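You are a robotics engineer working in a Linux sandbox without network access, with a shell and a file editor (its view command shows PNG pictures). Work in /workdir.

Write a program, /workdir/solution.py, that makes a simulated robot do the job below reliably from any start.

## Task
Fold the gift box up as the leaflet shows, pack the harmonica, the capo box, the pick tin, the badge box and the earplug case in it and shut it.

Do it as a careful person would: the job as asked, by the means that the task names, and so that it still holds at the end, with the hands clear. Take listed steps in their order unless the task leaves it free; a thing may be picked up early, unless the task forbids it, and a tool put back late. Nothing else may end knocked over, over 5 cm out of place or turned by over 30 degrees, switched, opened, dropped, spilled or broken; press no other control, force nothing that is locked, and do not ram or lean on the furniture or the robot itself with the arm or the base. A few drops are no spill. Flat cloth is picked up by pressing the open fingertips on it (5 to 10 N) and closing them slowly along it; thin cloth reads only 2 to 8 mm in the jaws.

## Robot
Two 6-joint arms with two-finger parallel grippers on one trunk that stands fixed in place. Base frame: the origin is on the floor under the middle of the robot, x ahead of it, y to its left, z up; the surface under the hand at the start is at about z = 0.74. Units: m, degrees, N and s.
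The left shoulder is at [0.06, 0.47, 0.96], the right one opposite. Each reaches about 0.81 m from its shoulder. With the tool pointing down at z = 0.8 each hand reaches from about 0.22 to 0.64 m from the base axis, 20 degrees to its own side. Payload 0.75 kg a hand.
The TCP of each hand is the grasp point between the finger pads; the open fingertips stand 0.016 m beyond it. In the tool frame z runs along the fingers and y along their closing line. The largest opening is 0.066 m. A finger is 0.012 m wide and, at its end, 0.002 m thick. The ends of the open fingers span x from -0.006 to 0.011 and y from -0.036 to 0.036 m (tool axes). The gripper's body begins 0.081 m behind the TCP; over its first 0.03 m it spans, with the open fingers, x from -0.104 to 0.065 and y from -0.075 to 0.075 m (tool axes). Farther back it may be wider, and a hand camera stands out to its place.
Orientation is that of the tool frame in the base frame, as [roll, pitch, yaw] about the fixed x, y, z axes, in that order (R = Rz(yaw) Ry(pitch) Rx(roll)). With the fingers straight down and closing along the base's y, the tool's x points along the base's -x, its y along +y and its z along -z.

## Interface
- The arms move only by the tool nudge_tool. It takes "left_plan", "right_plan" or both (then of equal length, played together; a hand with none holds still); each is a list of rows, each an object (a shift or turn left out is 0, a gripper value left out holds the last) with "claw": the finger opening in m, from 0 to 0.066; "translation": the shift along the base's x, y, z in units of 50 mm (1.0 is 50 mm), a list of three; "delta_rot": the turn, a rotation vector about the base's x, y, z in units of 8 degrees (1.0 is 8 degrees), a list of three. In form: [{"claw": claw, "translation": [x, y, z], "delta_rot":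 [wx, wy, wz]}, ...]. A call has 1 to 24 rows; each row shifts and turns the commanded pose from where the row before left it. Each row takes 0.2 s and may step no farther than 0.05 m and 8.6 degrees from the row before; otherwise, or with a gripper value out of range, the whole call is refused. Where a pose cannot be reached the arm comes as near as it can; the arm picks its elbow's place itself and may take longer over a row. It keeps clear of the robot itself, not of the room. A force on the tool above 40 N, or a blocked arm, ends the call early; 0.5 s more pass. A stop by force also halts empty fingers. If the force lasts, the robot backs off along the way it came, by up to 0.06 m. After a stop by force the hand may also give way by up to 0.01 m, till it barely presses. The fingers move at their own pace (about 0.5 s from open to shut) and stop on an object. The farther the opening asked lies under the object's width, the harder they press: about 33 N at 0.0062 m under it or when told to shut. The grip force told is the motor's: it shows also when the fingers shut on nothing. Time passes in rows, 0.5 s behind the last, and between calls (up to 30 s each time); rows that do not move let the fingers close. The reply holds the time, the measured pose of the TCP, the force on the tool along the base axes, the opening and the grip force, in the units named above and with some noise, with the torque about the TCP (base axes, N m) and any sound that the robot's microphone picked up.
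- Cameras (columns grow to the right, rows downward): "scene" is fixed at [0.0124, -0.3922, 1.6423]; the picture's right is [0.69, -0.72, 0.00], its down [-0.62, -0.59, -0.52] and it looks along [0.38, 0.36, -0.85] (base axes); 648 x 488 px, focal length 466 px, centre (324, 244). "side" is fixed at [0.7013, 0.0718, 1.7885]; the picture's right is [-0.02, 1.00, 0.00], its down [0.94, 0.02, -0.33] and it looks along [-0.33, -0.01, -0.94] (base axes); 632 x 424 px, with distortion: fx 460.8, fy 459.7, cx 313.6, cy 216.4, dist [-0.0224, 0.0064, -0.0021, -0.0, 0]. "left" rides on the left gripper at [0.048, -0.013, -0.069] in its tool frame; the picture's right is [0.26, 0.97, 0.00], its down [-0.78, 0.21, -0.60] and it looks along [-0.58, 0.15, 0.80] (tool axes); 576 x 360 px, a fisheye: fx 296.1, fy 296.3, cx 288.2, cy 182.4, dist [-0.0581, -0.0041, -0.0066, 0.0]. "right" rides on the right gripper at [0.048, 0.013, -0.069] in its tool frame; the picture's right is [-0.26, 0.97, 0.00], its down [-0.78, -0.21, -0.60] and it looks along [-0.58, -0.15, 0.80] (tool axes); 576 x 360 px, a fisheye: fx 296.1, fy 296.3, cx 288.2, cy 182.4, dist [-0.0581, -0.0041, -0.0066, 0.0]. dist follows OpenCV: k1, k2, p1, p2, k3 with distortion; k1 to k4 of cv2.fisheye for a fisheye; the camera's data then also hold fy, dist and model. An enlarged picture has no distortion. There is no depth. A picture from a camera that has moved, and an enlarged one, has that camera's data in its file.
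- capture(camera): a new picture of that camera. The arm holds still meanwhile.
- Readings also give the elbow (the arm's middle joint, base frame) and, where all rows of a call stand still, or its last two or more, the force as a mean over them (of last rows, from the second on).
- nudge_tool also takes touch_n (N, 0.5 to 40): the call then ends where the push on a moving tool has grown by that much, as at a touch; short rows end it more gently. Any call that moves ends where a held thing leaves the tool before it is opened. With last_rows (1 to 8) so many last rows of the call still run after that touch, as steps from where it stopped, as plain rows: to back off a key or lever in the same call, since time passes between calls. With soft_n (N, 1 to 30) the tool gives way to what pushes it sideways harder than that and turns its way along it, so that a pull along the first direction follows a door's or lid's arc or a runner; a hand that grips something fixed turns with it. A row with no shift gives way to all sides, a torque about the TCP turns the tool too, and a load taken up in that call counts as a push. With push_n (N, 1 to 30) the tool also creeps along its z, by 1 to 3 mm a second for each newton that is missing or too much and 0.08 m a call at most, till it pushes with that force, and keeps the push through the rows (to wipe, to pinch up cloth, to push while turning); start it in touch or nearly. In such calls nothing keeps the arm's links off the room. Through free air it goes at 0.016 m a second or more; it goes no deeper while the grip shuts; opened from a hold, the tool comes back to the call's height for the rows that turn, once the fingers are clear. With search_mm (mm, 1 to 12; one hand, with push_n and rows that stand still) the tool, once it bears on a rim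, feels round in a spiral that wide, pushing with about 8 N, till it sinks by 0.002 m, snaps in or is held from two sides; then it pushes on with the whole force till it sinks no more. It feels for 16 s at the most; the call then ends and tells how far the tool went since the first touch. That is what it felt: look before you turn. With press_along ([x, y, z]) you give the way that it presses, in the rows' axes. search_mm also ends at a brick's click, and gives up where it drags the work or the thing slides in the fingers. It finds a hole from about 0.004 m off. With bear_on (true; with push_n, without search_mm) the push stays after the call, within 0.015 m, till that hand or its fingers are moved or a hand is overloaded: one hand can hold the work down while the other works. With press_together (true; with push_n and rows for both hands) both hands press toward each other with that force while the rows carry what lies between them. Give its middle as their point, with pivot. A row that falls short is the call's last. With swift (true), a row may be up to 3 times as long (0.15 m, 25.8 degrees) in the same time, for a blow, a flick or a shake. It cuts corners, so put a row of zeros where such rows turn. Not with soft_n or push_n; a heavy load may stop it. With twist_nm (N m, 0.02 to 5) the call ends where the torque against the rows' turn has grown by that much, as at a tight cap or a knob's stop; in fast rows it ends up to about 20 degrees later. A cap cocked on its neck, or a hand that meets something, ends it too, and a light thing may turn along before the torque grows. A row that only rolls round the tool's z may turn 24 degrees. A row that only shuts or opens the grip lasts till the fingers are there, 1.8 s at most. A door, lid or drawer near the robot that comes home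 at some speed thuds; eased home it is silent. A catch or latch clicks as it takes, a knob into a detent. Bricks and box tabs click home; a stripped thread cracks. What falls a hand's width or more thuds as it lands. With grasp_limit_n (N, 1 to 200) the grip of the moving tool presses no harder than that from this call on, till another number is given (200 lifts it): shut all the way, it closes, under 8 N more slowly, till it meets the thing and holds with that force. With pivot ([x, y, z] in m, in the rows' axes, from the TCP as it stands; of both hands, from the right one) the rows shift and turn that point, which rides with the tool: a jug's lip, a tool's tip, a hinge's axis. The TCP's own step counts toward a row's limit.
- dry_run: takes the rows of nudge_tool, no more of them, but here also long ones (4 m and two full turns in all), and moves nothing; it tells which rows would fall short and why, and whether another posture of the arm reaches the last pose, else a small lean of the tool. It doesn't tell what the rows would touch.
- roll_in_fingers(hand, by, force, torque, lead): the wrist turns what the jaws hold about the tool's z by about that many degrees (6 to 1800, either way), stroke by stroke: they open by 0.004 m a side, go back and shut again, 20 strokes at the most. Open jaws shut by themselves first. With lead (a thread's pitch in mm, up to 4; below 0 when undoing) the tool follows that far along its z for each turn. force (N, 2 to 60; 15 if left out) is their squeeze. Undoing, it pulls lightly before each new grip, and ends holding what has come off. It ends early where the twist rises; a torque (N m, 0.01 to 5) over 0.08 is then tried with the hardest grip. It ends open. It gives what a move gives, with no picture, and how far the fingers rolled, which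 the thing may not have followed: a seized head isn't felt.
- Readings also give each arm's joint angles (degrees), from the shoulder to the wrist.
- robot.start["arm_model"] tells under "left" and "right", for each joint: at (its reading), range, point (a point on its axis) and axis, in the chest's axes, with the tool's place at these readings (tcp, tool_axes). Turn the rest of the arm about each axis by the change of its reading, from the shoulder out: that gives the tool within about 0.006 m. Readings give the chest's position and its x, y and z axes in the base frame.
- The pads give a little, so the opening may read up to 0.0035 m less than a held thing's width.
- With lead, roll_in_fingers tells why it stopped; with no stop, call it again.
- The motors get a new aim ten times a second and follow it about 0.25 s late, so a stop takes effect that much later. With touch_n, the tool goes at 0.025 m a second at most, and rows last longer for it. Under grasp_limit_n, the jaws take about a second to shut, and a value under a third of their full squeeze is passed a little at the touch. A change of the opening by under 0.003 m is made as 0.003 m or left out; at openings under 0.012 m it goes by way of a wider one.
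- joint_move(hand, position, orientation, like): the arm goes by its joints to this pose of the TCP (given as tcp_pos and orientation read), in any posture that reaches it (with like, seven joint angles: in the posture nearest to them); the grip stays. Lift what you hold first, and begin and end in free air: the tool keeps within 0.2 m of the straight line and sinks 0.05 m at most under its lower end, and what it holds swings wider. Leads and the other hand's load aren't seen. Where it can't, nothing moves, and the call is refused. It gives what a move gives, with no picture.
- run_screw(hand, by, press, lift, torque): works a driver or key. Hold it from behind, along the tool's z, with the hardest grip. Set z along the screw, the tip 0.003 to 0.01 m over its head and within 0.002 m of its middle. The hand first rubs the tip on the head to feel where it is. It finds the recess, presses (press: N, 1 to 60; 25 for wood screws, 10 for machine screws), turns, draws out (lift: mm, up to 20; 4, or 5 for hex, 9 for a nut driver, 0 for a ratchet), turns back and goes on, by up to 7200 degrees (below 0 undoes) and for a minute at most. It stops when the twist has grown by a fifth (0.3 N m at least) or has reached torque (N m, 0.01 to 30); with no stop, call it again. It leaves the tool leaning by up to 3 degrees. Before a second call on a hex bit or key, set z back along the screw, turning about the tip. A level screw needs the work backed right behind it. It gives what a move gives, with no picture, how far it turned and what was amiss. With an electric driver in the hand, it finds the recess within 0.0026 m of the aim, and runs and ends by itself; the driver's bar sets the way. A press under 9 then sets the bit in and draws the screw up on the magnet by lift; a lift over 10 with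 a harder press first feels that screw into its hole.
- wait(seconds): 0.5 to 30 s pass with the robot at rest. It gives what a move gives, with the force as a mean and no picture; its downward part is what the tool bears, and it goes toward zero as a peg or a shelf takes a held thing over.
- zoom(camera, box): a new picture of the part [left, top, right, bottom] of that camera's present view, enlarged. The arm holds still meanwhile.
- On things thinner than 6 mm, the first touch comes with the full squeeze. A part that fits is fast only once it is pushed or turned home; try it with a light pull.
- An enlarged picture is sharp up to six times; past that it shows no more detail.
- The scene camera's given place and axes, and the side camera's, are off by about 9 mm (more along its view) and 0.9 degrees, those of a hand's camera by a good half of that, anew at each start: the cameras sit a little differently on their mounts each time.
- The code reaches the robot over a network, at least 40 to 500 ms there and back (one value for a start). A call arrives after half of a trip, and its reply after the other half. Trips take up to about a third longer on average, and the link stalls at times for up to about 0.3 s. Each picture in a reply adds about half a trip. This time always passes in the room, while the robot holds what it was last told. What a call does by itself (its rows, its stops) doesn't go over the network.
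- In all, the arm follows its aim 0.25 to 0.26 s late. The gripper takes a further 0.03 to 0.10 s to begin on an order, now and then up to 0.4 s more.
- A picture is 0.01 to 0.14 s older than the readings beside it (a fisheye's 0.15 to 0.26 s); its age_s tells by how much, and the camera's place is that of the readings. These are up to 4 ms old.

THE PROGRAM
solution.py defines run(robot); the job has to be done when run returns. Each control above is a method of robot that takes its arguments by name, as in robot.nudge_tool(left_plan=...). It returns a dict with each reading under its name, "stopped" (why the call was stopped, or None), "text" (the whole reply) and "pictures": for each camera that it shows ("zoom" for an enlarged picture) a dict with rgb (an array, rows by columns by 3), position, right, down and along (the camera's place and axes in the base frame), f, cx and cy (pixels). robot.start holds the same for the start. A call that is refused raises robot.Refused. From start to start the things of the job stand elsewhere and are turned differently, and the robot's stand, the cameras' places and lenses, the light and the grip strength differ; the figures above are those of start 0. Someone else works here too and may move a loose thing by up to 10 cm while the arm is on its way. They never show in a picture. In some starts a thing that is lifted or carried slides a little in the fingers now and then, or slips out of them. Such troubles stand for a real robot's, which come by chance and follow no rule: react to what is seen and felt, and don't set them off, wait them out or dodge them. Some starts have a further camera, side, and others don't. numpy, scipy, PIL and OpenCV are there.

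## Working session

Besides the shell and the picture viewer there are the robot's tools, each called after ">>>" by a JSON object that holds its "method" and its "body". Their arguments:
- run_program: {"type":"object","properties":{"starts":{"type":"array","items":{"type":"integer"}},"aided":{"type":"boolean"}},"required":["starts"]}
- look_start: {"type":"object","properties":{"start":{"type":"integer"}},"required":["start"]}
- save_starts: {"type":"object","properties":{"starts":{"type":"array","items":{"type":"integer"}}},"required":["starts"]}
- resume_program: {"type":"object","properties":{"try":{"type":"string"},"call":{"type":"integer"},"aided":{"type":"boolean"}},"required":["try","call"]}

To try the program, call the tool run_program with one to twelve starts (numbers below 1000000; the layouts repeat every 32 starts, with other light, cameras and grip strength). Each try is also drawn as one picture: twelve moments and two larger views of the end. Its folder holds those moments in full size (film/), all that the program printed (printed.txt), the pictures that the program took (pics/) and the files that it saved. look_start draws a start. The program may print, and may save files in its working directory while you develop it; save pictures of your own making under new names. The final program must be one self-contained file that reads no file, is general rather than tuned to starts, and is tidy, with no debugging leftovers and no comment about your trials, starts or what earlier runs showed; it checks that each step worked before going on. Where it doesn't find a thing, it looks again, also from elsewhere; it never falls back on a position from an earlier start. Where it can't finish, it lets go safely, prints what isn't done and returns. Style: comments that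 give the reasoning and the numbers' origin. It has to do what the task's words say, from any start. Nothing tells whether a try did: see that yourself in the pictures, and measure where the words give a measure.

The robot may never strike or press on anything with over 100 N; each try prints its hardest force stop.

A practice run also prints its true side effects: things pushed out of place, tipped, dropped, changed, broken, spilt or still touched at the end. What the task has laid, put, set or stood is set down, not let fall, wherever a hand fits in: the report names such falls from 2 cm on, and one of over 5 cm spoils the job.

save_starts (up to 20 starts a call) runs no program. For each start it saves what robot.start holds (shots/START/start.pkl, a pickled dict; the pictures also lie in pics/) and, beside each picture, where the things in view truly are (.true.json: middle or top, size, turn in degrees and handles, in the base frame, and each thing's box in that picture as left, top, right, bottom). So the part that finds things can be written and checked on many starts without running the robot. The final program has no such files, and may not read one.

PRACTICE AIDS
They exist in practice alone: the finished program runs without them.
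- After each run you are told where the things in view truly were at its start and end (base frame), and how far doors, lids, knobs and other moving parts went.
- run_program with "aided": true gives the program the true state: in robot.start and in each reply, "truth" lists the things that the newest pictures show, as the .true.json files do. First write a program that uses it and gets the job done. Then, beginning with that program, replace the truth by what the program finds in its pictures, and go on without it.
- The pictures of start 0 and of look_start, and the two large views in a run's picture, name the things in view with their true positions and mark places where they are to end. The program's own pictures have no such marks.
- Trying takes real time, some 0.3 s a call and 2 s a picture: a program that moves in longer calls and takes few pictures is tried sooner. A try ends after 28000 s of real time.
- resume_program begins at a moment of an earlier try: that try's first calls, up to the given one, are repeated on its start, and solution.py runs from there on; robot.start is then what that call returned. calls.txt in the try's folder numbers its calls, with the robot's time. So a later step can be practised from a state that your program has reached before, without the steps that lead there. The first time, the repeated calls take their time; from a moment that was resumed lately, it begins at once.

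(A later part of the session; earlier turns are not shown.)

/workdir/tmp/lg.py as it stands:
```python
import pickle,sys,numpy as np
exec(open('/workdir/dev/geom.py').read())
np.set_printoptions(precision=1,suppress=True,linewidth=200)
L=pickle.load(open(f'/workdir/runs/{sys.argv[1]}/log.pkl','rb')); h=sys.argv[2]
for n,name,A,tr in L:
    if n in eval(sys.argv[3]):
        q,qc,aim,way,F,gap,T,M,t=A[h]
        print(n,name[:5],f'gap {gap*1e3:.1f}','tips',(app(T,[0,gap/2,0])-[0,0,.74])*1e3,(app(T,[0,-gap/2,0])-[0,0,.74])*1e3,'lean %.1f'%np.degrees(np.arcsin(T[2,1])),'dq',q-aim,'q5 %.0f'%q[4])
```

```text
truly, at the start (base frame, m): gift box middle [0.472, -0.04, 0.741], turned 1.0 degrees; harmonica middle [0.608, -0.33, 0.75], turned 71.0 degrees; gift box inside top [0.472, -0.038, 0.743], turned 1.0 degrees; capo box middle [0.488, -0.298, 0.75], turned 0.0 degrees; pick tin middle [0.413, -0.428, 0.749], turned 99.0 degrees; badge box middle [0.453, 0.371, 0.749], turned -154.0 degrees; earplug case middle [0.608, 0.32, 0.75], turned 125.0 degrees; gift box left back ear middle [0.348, 0.061, 0.741], turned to 0.0 degrees (shut 90.0, open 0.0); gift box left lid wing middle [0.357, 0.163, 0.741], turned to 0.0 degrees (shut 90.0, open 0.0); gift box back wall middle [0.471, 0.063, 0.741], turned to -0.0 degrees (shut 90.0, open 0.0); gift box left side middle [0.349, -0.042, 0.741], turned to 0.0 degrees (shut 90.0, open 0.0); gift box lid middle [0.469, 0.161, 0.741], turned to 0.0 degrees (shut 90.0, open 0.0); gift box left front ear middle [0.351, -0.144, 0.741], turned to -0.0 degrees (shut 90.0, open 0.0); gift box lid flap middle [0.468, 0.255, 0.741], turned to 0.0 degrees (shut 90.0, open 0.0); gift box right lid wing middle [0.581, 0.166, 0.741],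 turned to 0.0 degrees (shut 90.0, open 0.0); gift box right back ear middle [0.594, 0.065, 0.741], turned to 0.0 degrees (shut 90.0, open 0.0)
truly, at the end (base frame, m): gift box middle [0.372, -0.013, 0.741], turned -1.0 degrees; harmonica middle [0.344, -0.056, 0.753], turned 1.0 degrees; gift box inside top [0.372, -0.011, 0.743], turned -1.0 degrees; capo box middle [0.336, 0.03, 0.753], turned -1.0 degrees; pick tin middle [0.422, 0.019, 0.752], turned 178.0 degrees; badge box middle [0.338, -0.017, 0.752], turned -1.0 degrees; earplug case middle [0.429, -0.04, 0.753], turned 92.0 degrees; gift box wall top middle [0.37, -0.087, 0.795], turned to 86.9 degrees (shut 90.0, open 0.0); gift box left front ear middle [0.303, -0.086, 0.768], turned to 89.6 degrees (shut 90.0, open 0.0); gift box front wall middle [0.37, -0.09, 0.768], turned to 89.5 degrees (shut 90.0, open 0.0); gift box inner wall middle [0.37, -0.083, 0.769], turned to 92.3 degrees (shut 90.0, open 0.0); gift box lid flap middle [0.371, -0.078, 0.772], turned to 87.4 degrees (shut 90.0, open 0.0); gift box left back ear middle [0.305, 0.061, 0.768], turned to 89.4 degrees (shut 90.0, open 0.0); gift box back wall middle [0.373, 0.065, 0.768], turned to 87.6 degrees (shut 90.0, open 0.0); gift box right front ear middle [0.438, -0.088, 0.768], turned to 89.6 degrees (shut 90.0, open 0.0); gift box right back ear middle [0.44, 0.059, 0.768], turned to 89.5 degrees (shut 90.0, open 0.0)
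truly, parts that move: gift box left back ear turns from 90 (shut) to 0 (open) degrees: 0 at the start, -64.3 to 141.4 on the way, 89.4 at the end; gift box left lid wing turns from 90 (shut) to 0 (open) degrees: 0 at the start, 0 to 157.7 on the way, 90.7 at the end; gift box back wall turns from 90 (shut) to 0 (open) degrees: -0 at the start, -1.6 to 90.6 on the way, 87.6 at the end; gift box left side turns from 90 (shut) to 0 (open) degrees: 0 at the start, 0 to 157.9 on the way, 89.3 at the end; gift box lid turns from 90 (shut) to 0 (open) degrees: 0 at the start, -0.5 to 92.3 on the way, 92.3 at the end; gift box left front ear turns from 90 (shut) to 0 (open) degrees: -0 at the start, -64 to 144.2 on the way, 89.6 at the end; gift box lid flap turns from 90 (shut) to 0 (open) degrees: 0 at the start, 0 to 127.3 on the way, 87.4 at the end; gift box right lid wing turns from 90 (shut) to 0 (open) degrees: 0 at the start, 0 to 159.2 on the way, 94.5 at the end
[0@0] [1@52] [2@94] near side 2.8 2.8; 136 !! ['stopped in row 2 (right hand): the force on the tool passed ']
raise the near side: stopped in row 2 (right hand): the force on the tool passed its limit at 40 N (the readings are from after the stop); the commanded pose is now the measured one
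raise the near side: not done yet
far side 2.9 3.0; inner 2.4 2.5; raise the inner: not done yet
[3@351] [4@376] 423 !! ['heard: click, click']
[5@429] [6@462] near wing 2.3 2.4; far wing 2.5 2.4; flap 3.0 3.1; raise the flap: not done yet
[7@704] [8@750] 764 fit 0.00 moved [0. 0.] off [0.8 0.4] 1.5 
[9@773] [10@798] [11@825] [12@848] [13@871] DONE 920

start 43: the program ran to its end; ended at 133 s after 84 calls; force stops 0; side effects: none; picture: runs/071_start43/film.png
truly, at the start (base frame, m): gift box middle [0.341, -0.051, 0.741], turned 25.0 degrees; harmonica middle [0.368, -0.439, 0.75], turned 80.0 degrees; gift box inside top [0.34, -0.05, 0.743], turned 25.0 degrees; capo box middle [0.542, -0.295, 0.75], turned -102.0 degrees; pick tin middle [0.255, -0.318, 0.749], turned 55.0 degrees; badge box middle [0.381, 0.385, 0.749], turned 78.0 degrees; earplug case middle [0.469, 0.343, 0.75], turned 127.0 degrees; gift box inner wall middle [0.409, -0.198, 0.741], turned to -0.0 degrees (shut 90.0, open 0.0); gift box right back ear middle [0.409, 0.094, 0.741], turned to 0.0 degrees (shut 90.0, open 0.0); gift box wall top middle [0.397, -0.172, 0.741], turned to -0.0 degrees (shut 90.0, open 0.0); gift box back wall middle [0.297, 0.043, 0.741], turned to -0.0 degrees (shut 90.0, open 0.0); gift box front wall middle [0.384, -0.145, 0.741], turned to -0.0 degrees (shut 90.0, open 0.0); gift box right lid wing middle [0.356, 0.182, 0.741], turned to 0.0 degrees (shut 90.0, open 0.0); gift box lid middle [0.255, 0.131, 0.741], turned to -0.0 degrees (shut 90.0, open 0.0); gift box right side middle [0.452, 0.001, 0.741], turned to -0.0 degrees (shut 90.0, open 0.0); gift box left front ear middle [0.272, -0.196, 0.741], turned to -0.0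 degrees (shut 90.0, open 0.0)
truly, at the end (base frame, m): gift box middle [0.341, -0.051, 0.741], turned 25.0 degrees; harmonica middle [0.368, -0.439, 0.75], turned 80.0 degrees; gift box inside top [0.34, -0.05, 0.743], turned 25.0 degrees; capo box middle [0.542, -0.295, 0.75], turned -102.0 degrees; pick tin middle [0.255, -0.318, 0.749], turned 55.0 degrees; badge box middle [0.381, 0.385, 0.749], turned 78.0 degrees; earplug case middle [0.469, 0.343, 0.75], turned 127.0 degrees; gift box right lid wing middle [0.356, 0.182, 0.741], turned to 0.0 degrees (shut 90.0, open 0.0); gift box right back ear middle [0.409, 0.094, 0.741], turned to 0.0 degrees (shut 90.0, open 0.0); gift box lid middle [0.255, 0.131, 0.741], turned to -0.0 degrees (shut 90.0, open 0.0); gift box back wall middle [0.297, 0.043, 0.741], turned to -0.0 degrees (shut 90.0, open 0.0); gift box lid flap middle [0.216, 0.216, 0.741], turned to 0.0 degrees (shut 90.0, open 0.0); gift box right side middle [0.452, 0.001, 0.741], turned to -0.0 degrees (shut 90.0, open 0.0); gift box left front ear middle [0.272, -0.196, 0.741], turned to -0.0 degrees (shut 90.0, open 0.0); gift box left lid wing middle [0.152, 0.087, 0.741], turned to 0.0 degrees (shut 90.0, open 0.0); gift box left back ear middle [0.186, -0.01, 0.741], turned to 0.0 degrees (shut 90.0, open 0.0)
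truly, parts that move: gift box inner wall turns from 90 (shut) to 0 (open) degrees: -0 at the start, -0 to -0 on the way, -0 at the end; gift box right back ear turns from 90 (shut) to 0 (open) degrees: 0 at the start, 0 to 0 on the way, 0 at the end; gift box wall top turns from 90 (shut) to 0 (open) degrees: -0 at the start, -0 to -0 on the way, -0 at the end; gift box back wall turns from 90 (shut) to 0 (open) degrees: -0 at the start, -0 to -0 on the way, -0 at the end; gift box front wall turns from 90 (shut) to 0 (open) degrees: -0 at the start, -0 to -0 on the way, -0 at the end; gift box right lid wing turns from 90 (shut) to 0 (open) degrees: 0 at the start, 0 to 0 on the way, 0 at the end; gift box lid turns from 90 (shut) to 0 (open) degrees: -0 at the start, -0 to -0 on the way, -0 at the end; gift box right side turns from 90 (shut) to 0 (open) degrees: -0 at the start, -0 to -0 on the way, -0 at the end
[0@0] TROUBLE find the box and the things 84 cannot find the pick tin

start 44: the program ran to its end; ended at 1966 s after 941 calls; force stops 0; side effects: none; picture: runs/071_start44/film.png
truly, at the start (base frame, m): gift box middle [0.396, -0.099, 0.741], turned 11.0 degrees; harmonica middle [0.475, -0.407, 0.75], turned 68.0 degrees; gift box inside top [0.396, -0.097, 0.743], turned 11.0 degrees; capo box middle [0.34, -0.394, 0.75], turned 20.0 degrees; pick tin middle [0.629, -0.315, 0.749], turned 132.0 degrees; badge box middle [0.506, 0.208, 0.749], turned 171.0 degrees; earplug case middle [0.423, 0.266, 0.75], turned -167.0 degrees; gift box lid middle [0.357, 0.098, 0.741], turned to 0.0 degrees (shut 90.0, open 0.0); gift box back wall middle [0.376, 0.002, 0.741], turned to -0.0 degrees (shut 90.0, open 0.0); gift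 box left lid wing middle [0.246, 0.079, 0.741], turned to 0.0 degrees (shut 90.0, open 0.0); gift box lid flap middle [0.338, 0.19, 0.741], turned to 0.0 degrees (shut 90.0, open 0.0); gift box left back ear middle [0.255, -0.023, 0.741], turned to 0.0 degrees (shut 90.0, open 0.0); gift box right lid wing middle [0.466, 0.124, 0.741], turned to 0.0 degrees (shut 90.0, open 0.0); gift box right back ear middle [0.497, 0.026, 0.741], turned to 0.0 degrees (shut 90.0, open 0.0); gift box inner wall middle [0.428, -0.258, 0.741], turned to -0.0 degrees (shut 90.0, open 0.0); gift box left side middle [0.275, -0.123, 0.741], turned to 0.0 degrees (shut 90.0, open 0.0)
truly, at the end (base frame, m): gift box middle [0.372, -0.017, 0.741], turned 0.0 degrees; harmonica middle [0.347, -0.059, 0.753], turned -179.0 degrees; gift box inside top [0.372, -0.015, 0.743], turned 0.0 degrees; capo box middle [0.339, 0.028, 0.753], turned -1.0 degrees; pick tin middle [0.423, 0.015, 0.752], turned -178.0 degrees; badge box middle [0.347, -0.022, 0.752], turned 179.0 degrees; earplug case middle [0.431, -0.044, 0.753], turned 170.0 degrees; gift box wall top middle [0.372, -0.091, 0.795], turned to 84.7 degrees (shut 90.0, open 0.0); gift box left front ear middle [0.305, -0.091, 0.768], turned to 89.6 degrees (shut 90.0, open 0.0); gift box front wall middle [0.372, -0.094, 0.768], turned to 89.5 degrees (shut 90.0, open 0.0); gift box inner wall middle [0.372, -0.087, 0.769], turned to 94.5 degrees (shut 90.0, open 0.0); gift box lid flap middle [0.372, -0.082, 0.773], turned to 87.6 degrees (shut 90.0, open 0.0); gift box left back ear middle [0.304, 0.056, 0.768], turned to 89.4 degrees (shut 90.0, open 0.0); gift box back wall middle [0.371, 0.061, 0.768], turned to 87.6 degrees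 (shut 90.0, open 0.0); gift box right front ear middle [0.44, -0.09, 0.768], turned to 89.6 degrees (shut 90.0, open 0.0); gift box right back ear middle [0.439, 0.057, 0.768], turned to 89.4 degrees (shut 90.0, open 0.0)
truly, parts that move: gift box lid turns from 90 (shut) to 0 (open) degrees: 0 at the start, -0.7 to 92.2 on the way, 92.2 at the end; gift box back wall turns from 90 (shut) to 0 (open) degrees: -0 at the start, -1.6 to 90.5 on the way, 87.6 at the end; gift box left lid wing turns from 90 (shut) to 0 (open) degrees: 0 at the start, 0 to 156.4 on the way, 89.5 at the end; gift box lid flap turns from 90 (shut) to 0 (open) degrees: 0 at the start, 0 to 128.5 on the way, 87.6 at the end; gift box left back ear turns from 90 (shut) to 0 (open) degrees: 0 at the start, -54.3 to 138.4 on the way, 89.4 at the end; gift box right lid wing turns from 90 (shut) to 0 (open) degrees: 0 at the start, 0 to 160.4 on the way, 95.3 at the end; gift box right back ear turns from 90 (shut) to 0 (open) degrees: 0 at the start, -71.6 to 155.8 on the way, 89.4 at the end; gift box inner wall turns from 90 (shut) to 0 (open) degrees: -0 at the start, -0 to 127.6 on the way, 94.5 at the end
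[0@0] [1@68] [2@148] near side 2.4 2.6; far side 3.0 2.8; inner 2.7 2.5; raise the inner: not done yet
raise the inner: not done yet
[3@402] [4@427] 477 !! ['heard: click, click']
[5@484] [6@517] slide the box: not done yet
near wing 2.0 1.9; far wing 2.6 2.5; flap 3.2 3.1; [7@725] [8@771] 786 fit 0.00 moved [0. 0.] off [ 3.6 -0.2] 0.6 
[9@796] [10@821] [11@845] [12@867] [13@891] DONE 941

start 45: the program ran to its end; ended at 1852 s after 891 calls; force stops 0; side effects: none; picture: runs/071_start45/film.png
truly, at the start (base frame, m): gift box middle [0.434, -0.078, 0.741], turned -12.0 degrees; harmonica middle [0.407, -0.31, 0.75], turned -90.0 degrees; gift box inside top [0.434, -0.076, 0.743], turned -12.0 degrees; capo box middle [0.509, -0.414, 0.75], turned -85.0 degrees; pick tin middle [0.361, -0.427, 0.749], turned 152.0 degrees; badge box middle [0.607, 0.318, 0.749], turned -131.0 degrees; earplug case middle [0.513, 0.337, 0.75], turned -117.0 degrees; gift box inner wall middle [0.4, -0.237, 0.741], turned to -0.0 degrees (shut 90.0, open 0.0); gift box wall top middle [0.406, -0.208, 0.741], turned to -0.0 degrees (shut 90.0, open 0.0); gift box front wall middle [0.412, -0.179, 0.741], turned to -0.0 degrees (shut 90.0, open 0.0); gift box left back ear middle [0.336, 0.049, 0.741], turned to 0.0 degrees (shut 90.0, open 0.0); gift box right front ear middle [0.532, -0.204, 0.741], turned to -0.0 degrees (shut 90.0, open 0.0); gift box left lid wing middle [0.368, 0.146, 0.741], turned to 0.0 degrees (shut 90.0, open 0.0); gift box back wall middle [0.456, 0.023, 0.741], turned to 0.0 degrees (shut 90.0, open 0.0); gift box left side middle [0.314, -0.052, 0.741], turned to -0.0 degrees (shut 90.0, open 0.0); gift box left front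 ear middle [0.292, -0.152, 0.742], turned to -0.0 degrees (shut 90.0, open 0.0)
truly, at the end (base frame, m): gift box middle [0.385, -0.016, 0.741], turned -1.0 degrees; harmonica middle [0.353, -0.06, 0.753], turned 2.0 degrees; gift box inside top [0.385, -0.014, 0.743], turned -1.0 degrees; capo box middle [0.353, 0.032, 0.753], turned 178.0 degrees; pick tin middle [0.431, 0.015, 0.752], turned -2.0 degrees; badge box middle [0.353, -0.017, 0.752], turned 179.0 degrees; earplug case middle [0.443, -0.044, 0.753], turned 172.0 degrees; gift box wall top middle [0.384, -0.089, 0.795], turned to 82.1 degrees (shut 90.0, open 0.0); gift box left front ear middle [0.316, -0.088, 0.768], turned to 89.6 degrees (shut 90.0, open 0.0); gift box front wall middle [0.384, -0.092, 0.768], turned to 89.5 degrees (shut 90.0, open 0.0); gift box inner wall middle [0.384, -0.085, 0.769], turned to 97.0 degrees (shut 90.0, open 0.0); gift box lid flap middle [0.384, -0.081, 0.773], turned to 87.6 degrees (shut 90.0, open 0.0); gift box left back ear middle [0.319, 0.059, 0.768], turned to 89.4 degrees (shut 90.0, open 0.0); gift box right front ear middle [0.451, -0.09, 0.768], turned to 89.6 degrees (shut 90.0, open 0.0); gift box back wall middle [0.387, 0.062, 0.768], turned to 87.6 degrees (shut 90.0, open 0.0); gift box left side middle [0.288, -0.014, 0.768], turned to 89.3 degrees (shut 90.0, open 0.0)
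truly, parts that move: gift box inner wall turns from 90 (shut) to 0 (open) degrees: -0 at the start, -0 to 127.1 on the way, 97 at the end; gift box wall top turns from 90 (shut) to 0 (open) degrees: -0 at the start, -0.2 to 85.1 on the way, 82.1 at the end; gift box front wall turns from 90 (shut) to 0 (open) degrees: -0 at the start, -0.1 to 90.5 on the way, 89.5 at the end; gift box left back ear turns from 90 (shut) to 0 (open) degrees: 0 at the start, -62.4 to 139.1 on the way, 89.4 at the end; gift box right front ear turns from 90 (shut) to 0 (open) degrees: -0 at the start, -70.5 to 144.6 on the way, 89.6 at the end; gift box left lid wing turns from 90 (shut) to 0 (open) degrees: 0 at the start, 0 to 158.4 on the way, 89.5 at the end; gift box back wall turns from 90 (shut) to 0 (open) degrees: 0 at the start, -2 to 90.6 on the way, 87.6 at the end; gift box left side turns from 90 (shut) to 0 (open) degrees: -0 at the start, -0 to 157.3 on the way, 89.3 at the end
[0@0] [1@56] [2@111] near side 2.6 2.6; far side 2.8 2.8; inner 2.4 2.5; raise the inner: not done yet
[3@349] [4@374] 425 !! ['heard: click, click']
[5@431] [6@464] near wing 2.6 2.6; far wing 2.2 2.1; flap 2.8 2.9; [7@660] slide the box: not done yet
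[8@723] 736 fit 0.00 moved [0. 0.] off [-9.1 -0.9] 1.1 
[9@744] [10@765] [11@792] [12@817] [13@842] DONE 891
```

```bash
cd /workdir && ls && wc -l src/* && cat mk.sh && cat src/a_geometry.py src/b_motion.py
```

```text
dev
lg.py
mk.sh
mockall.sh
mont.py
pics
runs
shots
solution.py
src
start0
t.sh
tmp
  254 src/a_geometry.py
  242 src/b_motion.py
  312 src/c_blank.py
   90 src/d_things.py
  230 src/e_bench.py
  403 src/f_folds.py
  179 src/g_carry.py
  187 src/h_job.py
 1897 total
#!/bin/bash
# mk.sh final | mk.sh [python line appended after the hook]
cd /workdir
python3 - "$@" <<'PY'
import sys,glob
s='\n\n\n'.join(open(f).read().strip('\n') for f in sorted(glob.glob('src/*.py')))+'\n'
if sys.argv[1:]!=['final']: s+=open('dev/hook.py').read()+'\n'.join(sys.argv[1:])+'\n'
open('solution.py','w').write(s)
PY
"""Folds a roll-end gift box, packs five things into it and shuts it.

The hand cameras do all the measuring. The flat blank serves as their calibration target, and a hinged model of it is
fitted to the pictures before and after each fold. Card springs back, so every crease that has to stay by itself is
bent well past its angle. One hand holds the light box down while the other folds.

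Poses are 4x4 matrices in metres and angles are in degrees. Places on the box are in millimetres in the box's own axes:
the origin is under the middle of its floor, +y points to the lid, +x away from the robot and +z up.
"""
from itertools import cycle, product

import cv2
import numpy as np
from scipy.optimize import least_squares
from scipy.spatial.transform import Rotation

TABLE = 0.74
UP = np.array([0, 0, 1.0])


class Trouble(Exception):
    """A move was cut short, or a check found that a step did not work."""


# ---------------------------------------------------------------------------------------------------------- geometry

def unit(v):
    return np.asarray(v, float) / np.linalg.norm(v)


def cos_sin(angle):
    return np.cos(np.radians(angle)), np.sin(np.radians(angle))


def turn(vector):
    """The rotation matrix of a rotation vector."""
    return cv2.Rodrigues(np.radians(np.asarray(vector, float)))[0]


def turn_vector(R):
    return np.degrees(Rotation.from_matrix(R).as_rotvec())


def pose(position=(0, 0, 0), R=np.eye(3)):
    T = np.eye(4)
    T[:3, :3], T[:3, 3] = R, position
    return T


def inverse(T):
    return pose(-T[:3, :3].T @ T[:3, 3], T[:3, :3].T)


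def apply(T, points):
    return np.asarray(points) @ T[:3, :3].T + T[:3, 3]


def about(point, vector):
    """A turn about an axis through the point."""
    R = turn(vector)
    return pose(np.asarray(point) - R @ point, R)


def on_table(x, y, yaw):
    return pose((x, y, TABLE), turn(UP * yaw))


def heading(v):
    return np.degrees(np.arctan2(v[1], v[0]))


def blend(A, B, share):
    R = turn(turn_vector(B[:3, :3] @ A[:3, :3].T) * share) @ A[:3, :3]
    return pose(A[:3, 3] + (B - A)[:3, 3] * share, R)


def apart(A, B):
    """The distance and the angle between two poses."""
    return np.linalg.norm((A - B)[:3, 3]), np.linalg.norm(turn_vector(B[:3, :3] @ A[:3, :3].T))


def pointing(azimuth, lean, spin=0):
    """The fingers down, leaning out toward the azimuth and spun about themselves."""
    return turn(UP * azimuth) @ turn([0, -lean, 0]) @ np.diag([-1.0, 1, -1]) @ turn(UP * spin)


# -------------------------------------------------------------------------------------------------------- kinematics

# The links are those of robot.start["arm_model"]: the upper arm is 0.3 m with a 0.06 m offset at the elbow.
UPPER_ARM, CRANK, FOREARM, HAND = np.hypot(0.06, 0.3), np.degrees(np.arctan2(0.06, 0.3)), 0.3, 0.1997
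SIDE = {'left': 1, 'right': -1}
SHOULDER = {hand: np.array([0.06, 0.47 * side, 0.96]) for hand, side in SIDE.items()}
SENSE = {'left': np.array([-1, 1, 1, -1, 1, -1.0]), 'right': np.ones(6)}
LOWEST, HIGHEST = np.array([-170, -100, 4, -170, -100, -170]), np.array([170, 67, 175, 170, 121, 170])


def chain(hand, q):
    """The TCP's pose, the six joint axes and a point on each."""
    a = q * SENSE[hand]
    shoulder, waist = SHOULDER[hand], turn(UP * a[0])
    elbow = shoulder + waist @ turn([0, a[1] + CRANK, 0])[:, 2] * UPPER_ARM
    forearm = waist @ turn([0, a[1] + a[2], 0])
    wrist = elbow + forearm[:, 2] * FOREARM
    rolled = forearm @ turn(UP * a[3])
    R = rolled @ turn([0, a[4], 0]) @ turn(UP * a[5])
    axes = np.array([UP, waist[:, 1], waist[:, 1], forearm[:, 2], rolled[:, 1], R[:, 2]]) * SENSE[hand][:, None]
    return pose(wrist + R[:, 2] * HAND, R), axes, np.array([shoulder, shoulder, elbow, wrist, wrist, wrist])


def forward(hand, q):
    return chain(hand, q)[0]


def joints_for(hand, T, near=None):
    """The elbow-up joint angles for a TCP pose, with the wrist as near as possible to `near`; None if too far."""
    wrist = T[:3, 3] - T[:3, 2] * HAND - SHOULDER[hand]
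    d = np.linalg.norm(wrist)
    if d > UPPER_ARM + FOREARM - 1e-4:
        return None
    rise, inner, elbow = np.degrees(np.arccos([wrist[2] / d,
                                               (UPPER_ARM ** 2 + d * d - FOREARM ** 2) / (2 * UPPER_ARM * d),
                                               (UPPER_ARM ** 2 + FOREARM ** 2 - d * d) / (2 * UPPER_ARM * FOREARM)]))
    a = [heading(wrist), rise - inner - CRANK, 180 - elbow + CRANK]
    M = (turn(UP * a[0]) @ turn([0, a[1] + a[2], 0])).T @ T[:3, :3]
    a += [heading(M[:, 2]), np.degrees(np.arccos(np.clip(M[2, 2], -1, 1))), heading([-M[2, 0], M[2, 1]])]
    q = np.array(a) * SENSE[hand]
    if near is None:
        return q
    flipped = q * [1, 1, 1, 1, -1, 1] + [0, 0, 0, 180, 0, 180]
    return min((near + (c - near + 180) % 360 - 180 for c in (q, flipped)), key=lambda c: abs(c - near).sum())


def gravity(hand, q):
    """The joint torques from the links' own weight; the masses (kg) are estimates for a light arm of this size."""
    T, axes, at = chain(hand, q)
    links = [(1, 0.79, at[1] + (at[2] - at[1]) * 0.7), (2, 0.32, at[2] + (at[4] - at[2]) * 0.35),
             (3, 0.41, at[2] + (at[4] - at[2]) * 0.85), (4, 0.12, apply(T, [0, 0, -0.155])),
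             (5, 0.85, apply(T, [-0.02, 0, -0.1]))]
    return sum((axes * np.cross(middle - at, -9.81 * mass * UP)).sum(1) * (np.arange(6) <= last)
               for last, mass, middle in links)


# ----------------------------------------------------------------------------------------------------------- pictures

class Picture:
    """A picture with its lens and its camera's pose T."""

    def __init__(self, data):
        self.rgb = data['rgb']
        axes = np.array([data['right'], data['down'], data['along']]).T
        self.T = pose(data['position'], Rotation.from_matrix(axes).as_matrix())
        self.focal = np.array([data['f'], data.get('fy', data['f'])])
        self.centre = np.array([data['cx'], data['cy']])
        self.k = np.array(data.get('dist', np.zeros(5)), float)
        self.fisheye = data.get('model') == 'fisheye'
        self.smooth = cv2.GaussianBlur(self.rgb.astype('f'), (0, 0), 0.8)
        self.colour = colours(self.smooth)

    def spread(self, angle):
        k, a2 = self.k, angle * angle
        return 1 + a2 * (k[0] + a2 * (k[1] + a2 * (k[2] + a2 * k[3])))

    def project(self, points, T=None):
        Q = apply(inverse(self.T if T is None else T), points)
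        if self.fisheye:
            r = np.hypot(Q[..., 0], Q[..., 1]) + 1e-12
            angle = np.minimum(np.arctan2(r, Q[..., 2]), 1.35)
            return Q[..., :2] * (angle * self.spread(angle) / r)[..., None] * self.focal + self.centre
        # The fixed cameras only give a first guess, so their slight distortion is left out.
        return Q[..., :2] / np.maximum(Q[..., 2:], 1e-3) * self.focal + self.centre

    def rays(self, pixels, T=None):
        """The directions, in the base's axes, in which pixels of a hand camera look."""
        m = (pixels - self.centre) / self.focal
        angle = r = np.linalg.norm(m, axis=-1, keepdims=True) + 1e-12
        for _ in range(12):
            angle = np.minimum(r / self.spread(angle), 1.35)
        return np.concatenate([m * np.sin(angle) / r, np.cos(angle)], -1) @ (self.T if T is None else T)[:3, :3].T

    def sample(self, layer, pixels):
        pixels = pixels.astype('f')
        return cv2.remap(layer.astype('f'), pixels[..., 0], pixels[..., 1], cv2.INTER_LINEAR)


def colours(image):
    """Masks of the colours that matter. They are told from the table's wood by the logarithms of red over green and
    blue over green, which shade and a camera's colour cast leave alone. The bounds lie midway between the materials:
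    card (0.7, 0.2), orange (0.4, -0.45), yellow (0, -0.8), green (-0.5, 0.05), blue (-0.4, 0.6), steel (-0.1, 0.27)."""
    red, green, blue = np.log(image + 6).transpose(2, 0, 1)
    a, b = red - green, blue - green
    woody = (a > 0.03) & (a < 0.32) & (b > -0.55) & (b < -0.21) & (green > 4.1)
    wood = [np.median(c[woody]) for c in (a, b, green)] if woody.sum() > 500 else (0.18, -0.37, 5.0)
    a, b = a - wood[0], b - wood[1]
    dark = (np.log(image.max(2) + 6) < wood[2] - 0.95) & (a > -0.45) & (a < 0.7)  # strong colours show even in shade
    found = {'card': (a > 0.42) & (b > -0.08), 'orange': (a > 0.25) & (b < -0.15),
             'yellow': (abs(a) < 0.2) & (b < -0.3), 'green': (a < -0.2) & (b < -0.9 * a), 'blue': (a < -0.1) & (b > 0.38),
             'pale': (a > -0.22) & (a < 0.02) & (b > 0.13) & (b < 0.4), 'wood': np.hypot(a - 0.01, b) < 0.1,
             'brass': (a > 0.04) & (a < 0.35) & (a - b > 0.17) & (b < 0)}
    return {'dark': dark, **{name: mask & ~dark for name, mask in found.items()}}


GRID = 0.002  # the cell of the maps of the table, which cover the arms' whole reach on it
CELLS = np.stack(np.meshgrid(np.arange(0.1, 0.86, GRID), np.arange(-0.7, 0.7, GRID), indexing='ij'), -1)


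def cells(points):
    index = np.clip(np.round((np.asarray(points)[..., :2] - CELLS[0, 0]) / GRID), 0, np.array(CELLS.shape[:2]) - 1)
    return tuple(np.moveaxis(index.astype('i'), -1, 0))


def painted(polygons, margin=0):
    """A map of the polygons, widened by a margin in mm."""
    mask = np.zeros(CELLS.shape[:2], np.uint8)
    for polygon in polygons:
        cv2.fillPoly(mask, [np.array(cells(polygon)).T[:, ::-1].copy()], 1)
    return cv2.dilate(mask, cv2.getStructuringElement(cv2.MORPH_ELLIPSE, (2 * int(margin / GRID / 1e3) + 1,) * 2)) > 0


def from_above(picture, layer, height=0.0):
    """A layer of the picture as a map of the plane at this height over the table."""
    points = np.dstack([CELLS, np.full(CELLS.shape[:2], TABLE + height)])
    return picture.sample(layer, picture.project(points))


def best_match(evidence, polygons, yaws, rim):
    """Where on a map the polygons have the most evidence inside and the least in a rim round them: score, x, y, yaw."""
    half = int(np.linalg.norm(np.concatenate(polygons), axis=1).max() / GRID) + rim + 1
    best = (-np.inf, 0, 0, 0)
    for yaw in yaws:
        inside = np.zeros((2 * half + 1,) * 2, np.uint8)
        for polygon in polygons:
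            cv2.fillPoly(inside, [np.round(polygon @ turn(UP * yaw)[:2, :2].T / GRID + half).astype('i')[:, ::-1]], 1)
        around = cv2.dilate(inside, np.ones((2 * rim + 1,) * 2, np.uint8)) - inside
        kernel = (inside / inside.sum() - around / around.sum()) / 2
        score = cv2.filter2D(evidence, -1, kernel.astype('f'), borderType=cv2.BORDER_CONSTANT)
        cell = np.unravel_index(score.argmax(), score.shape)
        best = max(best, (score[cell], *CELLS[cell], yaw))
    return best


def climb(score, x, steps):
    """Maximises a score that is not smooth by trying steps up and down each variable, halving them three times."""
    x, best = np.array(x, float), score(np.array(x, float))
    for scale in (1, 1 / 2, 1 / 4, 1 / 8):
        for _ in range(8):
            before = best
            for step in np.r_[np.diag(steps), -np.diag(steps)] * scale:
                if (value := score(x + step)) > best:
                    x, best = x + step, value
            if best == before:
                break
    return x, best


# ------------------------------------------------------------------------------------------------------------ motion

OPEN = 66  # mm
TIPS = 0.016  # the fingertips' distance beyond the TCP
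EASY_STRETCH = 0.56  # with the wrist farther from the shoulder, joint friction reads nearly as the 40 N force stop

# How each soft joint trails its command, from its readings at rest: degrees per N m of the arm's weight, degrees of
# play, and degrees per N m of a push at the tool. The first two are only first guesses and are learnt on the way.
SAG = np.array([0, 0.17, 0.08, 0.9, 0.5, 0])
PLAY = np.array([0.21, 1.1, 0.54, 0.12, 0.37, 0.26])
GIVE = np.array([0.33, 0.17, 0.17, 0.7, 0.7, 3.0])

# Points on the gripper's rail, its two cameras and its motor, in tool axes from the fingertips (mm).
BODY = np.array([point for xs, ys, zs in [((-22, 22), range(-75, 76, 25), (-97, -127)),
                                          ((-104, -75, -45), (-22, 22), (-104, -151)),
                                          ((40, 65), (-30, 0, 30), (-78, -116)),
                                          ((-35, 35), (-35, 35), (-150, -186))] for point in product(xs, ys, zs)]) / 1e3


def finger_point(side, outer, back, gap, edge):
    """A point of a finger in tool axes from the tips (mm), `back` behind them. The tip is 10 by 1.9 mm, and the
    slopes are those of its four faces as the hand camera shows them."""
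    x = 5 + 0.18 * back if edge > 0 else -5 - 0.376 * back
    return np.array([x, side * (gap / 2 + (1.9 + 0.47 * back if outer else 0.106 * back)), -back])


def gripper(gap):
    """Points all over the gripper at this opening."""
    fingers = [finger_point(side, outer, back, gap, edge)
               for side, outer, back, edge in product((1, -1), (0, 1), range(0, 61, 6), (1, -1))]
    return np.r_[np.array(fingers) / 1e3, BODY]


class Arm:
    """An arm's readings and calibration, and the commands that bring its fingertips where they are wanted."""

    def __init__(self, hand, start):
        self.hand = hand
        self.read(start)
        self.zero = np.zeros(6)  # the joints' zero errors
        self.tool = pose(UP * TIPS)  # the point midway between the fingertips, from the TCP
        self.camera = inverse(self.reading) @ Picture(start['pictures'][hand]).T
        self.aim = self.q.copy()  # the joint readings that the last move aimed at
        self.ordered = self.q - SAG * gravity(hand, self.q)
        self.command = forward(hand, self.ordered)
        self.sure = True  # whether the command above is known to be the robot's
        self.way = np.zeros(6)  # the side of its play that each joint lies on, -1 to 1
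        self.lag = np.stack([np.zeros(6), SAG, -PLAY], 1)
        self.doubt = np.array([np.diag([0.3, 0.3 * sag, 0.3 * play]) ** 2 for sag, play in zip(SAG, PLAY)])
        self.leftover = np.zeros((3, 6))
        self.force, self.contact = np.zeros(3), np.zeros(3)  # the push that is kept up, and where on the tool

    def read(self, reply):
        told = np.delete(reply[self.hand + '_joint angles'], 2)
        self.reading = pose(reply[self.hand + '_tcp_pos'],
                            Rotation.from_euler('xyz', reply[self.hand + '_orientation'], degrees=True).as_matrix())
        q = joints_for(self.hand, self.reading, told)  # the pose is told more finely than the angles
        self.q = told if q is None or abs(q - told).max() > 0.6 else q
        self.gap = reply[self.hand + '_finger_gap'] * 1e3

    def restart(self):
        """After a stop, or a row that fell short, the robot commands about what keeps the hand where it is."""
        self.aim, self.ordered = self.q.copy(), self.q - (self.lag * self.causes(self.q)).sum(1)
        self.command, self.force, self.sure = forward(self.hand, self.ordered), np.zeros(3), False

    def at(self, q):
        return forward(self.hand, q + self.zero) @ self.tool

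    def now(self):
        return self.at(self.q)

    def goal(self):
        return self.at(self.aim)

    def stretch(self, T):
        return np.linalg.norm(apply(T @ inverse(self.tool), -UP * HAND) - SHOULDER[self.hand])

    def joints(self, T, near=None):
        q = joints_for(self.hand, T @ inverse(self.tool), None if near is None else near + self.zero)
        return q - self.zero if q is not None and ((q - self.zero > LOWEST) & (q - self.zero < HIGHEST)).all() else None

    def solve(self, T, near=None):
        q = self.joints(T, near)
        if q is None:
            raise Trouble(f'the {self.hand} hand cannot reach {T[:3, 3].round(3)}')
        return q

    def line(self, goals, step=0.03, angle=7):
        """A joint path along straight lines through the goals."""
        path = [self.aim]
        for goal in goals:
            T = self.at(path[-1])
            count = max(1, int(np.ceil(max(np.divide(apart(T, goal), (step, angle))) - 1e-6)))
            for i in range(count):
                path.append(self.solve(blend(T, goal, (i + 1) / count), path[-1]))
        return path[1:]

    def swing(self, goal, step=0.04):
        """A joint path that takes the tips straight to the goal and lets the wrist turn the way its limits allow."""
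        start, end = self.aim, self.solve(goal)
        poses = [self.at(q) for q in np.linspace(start, end, 9)]
        count = 8 * max(max(np.divide(apart(a, b), (step, 7.5))) for a, b in zip(poses, poses[1:]))
        count = int(max(count, abs(end - start).max() / 12)) + 1
        path = []
        for share in np.arange(1, count + 1) / count:
            q = start + (end - start) * share
            T = pose(poses[0][:3, 3] + (goal - poses[0])[:3, 3] * share, self.at(q)[:3, :3])
            straight = self.joints(T, q)
            path.append(q if straight is None or abs(straight - q).max() > 40 else straight)
        return path

    def causes(self, q):
        return np.stack([np.ones(6), gravity(self.hand, q), self.way], 1)

    def order(self, q, force):
        """Aims at the readings q: orders the joints beyond them by their lag and by what the push will bend them."""
        self.way, self.aim = np.clip(self.way + (q - self.aim) / 0.12, -1, 1), q
        if force[2] < -5:
            self.way[1] = 1  # a push down takes up the shoulder's play
        _, axes, points = chain(self.hand, q)
        load = (axes * np.cross(apply(self.at(q), self.contact) - points, force)).sum(1)
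        error, way, where = self.leftover  # what the model missed at the last stop still holds near there
        near = np.exp(-(((q - where) / [15, 15, 15, 50, 50, 50]) ** 2).sum()) * np.clip(way * self.way, 0, 1)
        self.ordered = q - (self.lag * self.causes(q)).sum(1) - error * near + GIVE * load
        return forward(self.hand, self.ordered)

    def learn(self):
        """Updates each joint's lag by recursive least squares from where it came to rest in free air."""
        causes = self.causes(self.q)
        if not self.sure:
            self.ordered = self.q - (self.lag * causes).sum(1)
            self.command, self.sure = forward(self.hand, self.ordered), True
        for j, error in enumerate(self.q - self.ordered - (self.lag * causes).sum(1)):
            self.doubt[j][0, 0] += 0.01 ** 2
            gain = self.doubt[j] @ causes[j] / (causes[j] @ self.doubt[j] @ causes[j] + 0.25 ** 2)
            self.lag[j] += gain * error
            self.doubt[j] -= np.outer(gain, causes[j] @ self.doubt[j])
        self.leftover = np.array([self.q - self.ordered - (self.lag * causes).sum(1), self.way, self.q])


class Rig:
    """Both arms, and the calls to the robot."""

    def __init__(self, robot):
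        self.robot = robot
        self.arms = {hand: Arm(hand, robot.start) for hand in SIDE}
        self.clicks = 0

    def call(self, name, **arguments):
        try:
            reply = getattr(self.robot, name)(**arguments)
        except self.robot.Refused as refusal:
            for arm in self.arms.values():
                arm.aim = arm.q.copy()
            raise Trouble(str(refusal)) from None
        if 'left_tcp_pos' in reply:
            for arm in self.arms.values():
                arm.read(reply)
        self.clicks += sum(line.count('click') for line in reply['text'].split('\n') if line.startswith('heard'))
        if reply.get('stopped'):
            # A stop resets both hands' commands, so a hand that was only holding the box has to press anew.
            holding = {arm: (arm.aim, arm.force) for hand, arm in self.arms.items() if arm.force.any()
                       and f'({hand} hand)' not in reply['stopped'] and hand + '_plan' not in arguments}
            for arm in self.arms.values():
                arm.restart()
            for arm, (q, force) in holding.items():
                self.play({arm: [q] * 3}, force={arm: force})
        return reply

    def play(self, paths, claw=None, force=None, free=False, **options):
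        """Plays joint paths together. `claw` gives openings in mm (one, or one a row) and `force` the push that is to
        have built up by the end. After a move through free air the arms learn their lag."""
        count = max(map(len, paths.values()))
        paths = {arm: np.array([arm.aim, *path]) for arm, path in paths.items()}
        forces = {arm: np.linspace(arm.force, (force or {}).get(arm, arm.force), count + 1) for arm in paths}
        plans = {arm: [] for arm in paths}
        for i in range(1, count + 1):
            goals = {}
            for arm, path in paths.items():
                q = np.array([np.interp(i / count, np.linspace(0, 1, len(path)), joint) for joint in path.T])
                arm.force = forces[arm][i]
                goals[arm] = arm.order(q, arm.force)
            split = int(max(max(np.divide(apart(arm.command, T), (0.049, 8.4))) for arm, T in goals.items())) + 1
            for arm, T in goals.items():
                row = {'translation': ((T - arm.command)[:3, 3] / 0.05 / split).tolist(),
                       'delta_rot': (turn_vector(T[:3, :3] @ arm.command[:3, :3].T) / 8 / split).tolist()}
                opening = (claw or {}).get(arm)
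                if opening is not None:
                    row['claw'] = float(np.clip(opening[i - 1] if np.ndim(opening) else opening, 0, OPEN) / 1e3)
                plans[arm] += [row] * split
                arm.command = T
        for i in range(0, max(map(len, plans.values())), 24):
            reply = self.call('nudge_tool', **{arm.hand + '_plan': plan[i:i + 24] for arm, plan in plans.items()},
                              **options)
            if reply['stopped']:
                raise Trouble(reply['stopped'])
            if 'out of reach' in reply['text']:
                for arm in paths:
                    arm.restart()
                raise Trouble('a pose is out of reach')
        for arm in paths:
            if free and not arm.force.any():
                arm.learn()

    def move(self, arm, path, claw=None, force=None, free=False):
        self.play({arm: path}, {arm: claw}, None if force is None else {arm: force}, free)

    def line(self, arm, *goals, step=0.03, angle=7, **more):
        self.move(arm, arm.line(goals, step, angle), **more)

    def push(self, arm, newtons, rows=3):
        """Presses down where the hand is."""
        self.move(arm, [arm.aim] * rows, force=-newtons * UP)

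    def settle(self, arm):
        """Takes up what is left of the lag after a move through free air."""
        for _ in range(2):
            if apart(arm.now(), arm.goal())[0] > 0.0015:
                short = arm.aim - arm.q
                arm.way = np.where(abs(short) > 0.15, np.sign(short), arm.way)
                self.move(arm, [arm.aim], free=True)

    def claw(self, arm, opening, limit=200):
        row = {'claw': float(np.clip(opening, 0, OPEN) / 1e3)}
        self.call('nudge_tool', **{arm.hand + '_plan': [row]}, grasp_limit_n=limit)

    def wait(self, seconds):
        self.call('wait', seconds=seconds)

    def capture(self, camera):
        return Picture(self.call('capture', camera=camera)['pictures'][camera])

    def view(self, arm):
        """A hand camera's picture with its calibrated pose. The picture is up to 0.26 s old, hence the pause."""
        self.wait(0.5)
        if not arm.force.any():
            arm.learn()
        picture = self.capture(arm.hand)
        picture.T = forward(arm.hand, arm.q + arm.zero) @ arm.camera
        return picture
```

```bash
cd /workdir && python3 lg.py 071:38 215 260
```

```text
/workdir/runs/071_start38 1 956
215 crease/strokes r[110 -41 23] e[3 -1 3] g48 near side:59 far side:64 <gift 345 -62 741 -2 0> 
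216 strokes/lean_to r[126 -40 6] e[3 0 2] g66 far side:32 
217 strokes/push r[126 -40 6] e[3 0 2] g66  
218 strokes/claw r[120 -36 5] e[-3 4 1] g44  <gift 348 -62 742 -1 0> 
219 strokes/lean_to r[119 -37 6] e[7 3 2] g43  
220 strokes/lean_to r[107 -40 21] e[2 -0 2] g41 far side:79 <gift 345 -64 741 -2 0> 
221 crease/strokes r[107 -41 21] e[2 -1 3] g43 far side:76 
222 strokes/lean_to r[124 -39 6] e[1 1 2] g66 far side:38 
223 strokes/push r[124 -39 6] e[1 1 2] g66  
224 strokes/claw r[120 -37 5] e[-3 3 2] g40  <gift 350 -62 742 -1 0> 
225 strokes/lean_to r[111 -39 5] e[1 1 2] g26 far side:59 
226 strokes/lean_to r[101 -42 13] e[2 -2 1] g20 far side:108 <gift 346 -64 741 -2 0> 
227 strokes/lean_to r[100 -39 6] e[-0 1 1] g5 far side:92 <gift 349 -65 742 -1 0> 
228 strokes/lean_to r[121 -36 6] e[-2 4 2] g66 far side:56 <gift 342 -62 742 -2 0> 
229 raise_sides/crease r[124 -36 13] e[1 4 2] g66  
230 crease/rise r[122 -39 80] e[-1 1 -2] g66  
231 raised/go r[-1 -110 129] e[-1 0 -1] g66  
232 raised/wait  
233 crease/raised  fit 0.99 moved [-3.8  1.9] off [0.7 4.1] 0.7 far side:56(56)
234 land/go r[2 -167 32] e[2 -3 1] g66  
235 land/wait  
236 crease/land  fit 0.96 moved [ 2.3 -0.1] off [3. 4.] 0.5 
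237 crease/land r[1 -161 12] e[1 3 2] g66  
238 crease/land r[1 -163 5] e[1 1 2] g66  
239 land/push r[2 -162 5] e[2 2 2] g66  
240 land/lean_to r[2 -162 5] e[3 2 7] g66  
241 land/lean_to r[2 -162 3] e[2 2 2] g65  
242 strokes/claw r[1 -160 3] e[2 3 2] g57  
243 strokes/lean_to r[2 -161 3] e[2 -0 2] g57  
244 strokes/lean_to r[1 -156 18] e[1 0 2] g56 top:19 inner:15 
245 crease/strokes r[-6 -150 19] e[0 0 0] g58 back:-4 near side:80 top:3 inner:0 <gift 295 -51 748 12 3>  stopped in row 2 (right hand): the force on the tool passed 
246 back_off/push r[-6 -150 19] e[-0 -0 0] g58  
247 back_off/claw r[-5 -151 21] e[1 -1 2] g65 near side:77 <gift 297 -48 747 11 2> 
248 back_off/draw_back r[-7 -141 38] e[-1 -1 2] g66 back:0 near side:64 <gift 307 -48 742 8 0> 
249 back_off/draw_back r[-4 -131 59] e[1 -2 1] g66  
250 back_off/rise r[-6 -128 97] e[-0 0 -1] g66  
251 raised/go r[-2 -148 129] e[-2 2 -1] g66  
252 raised/wait  
253 crease/raised  fit 0.99 moved [-36.   13.4] off [3.  3.4] 0.5 inner:0(0)
254 land/go r[-2 -161 30] e[-2 2 -1] g66  
255 land/wait near back ear:2 
256 crease/land  fit 0.97 moved [ 0.8 -0.3] off [2.8 3.1] 0.2 
257 crease/land r[-1 -163 11] e[-1 1 1] g66  
258 crease/land r[0 -162 5] e[-0 2 2] g66  
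259 land/push r[0 -162 5] e[0 2 2] g66  
260 land/lean_to r[1 -162 5] e[1 2 7] g66  
```

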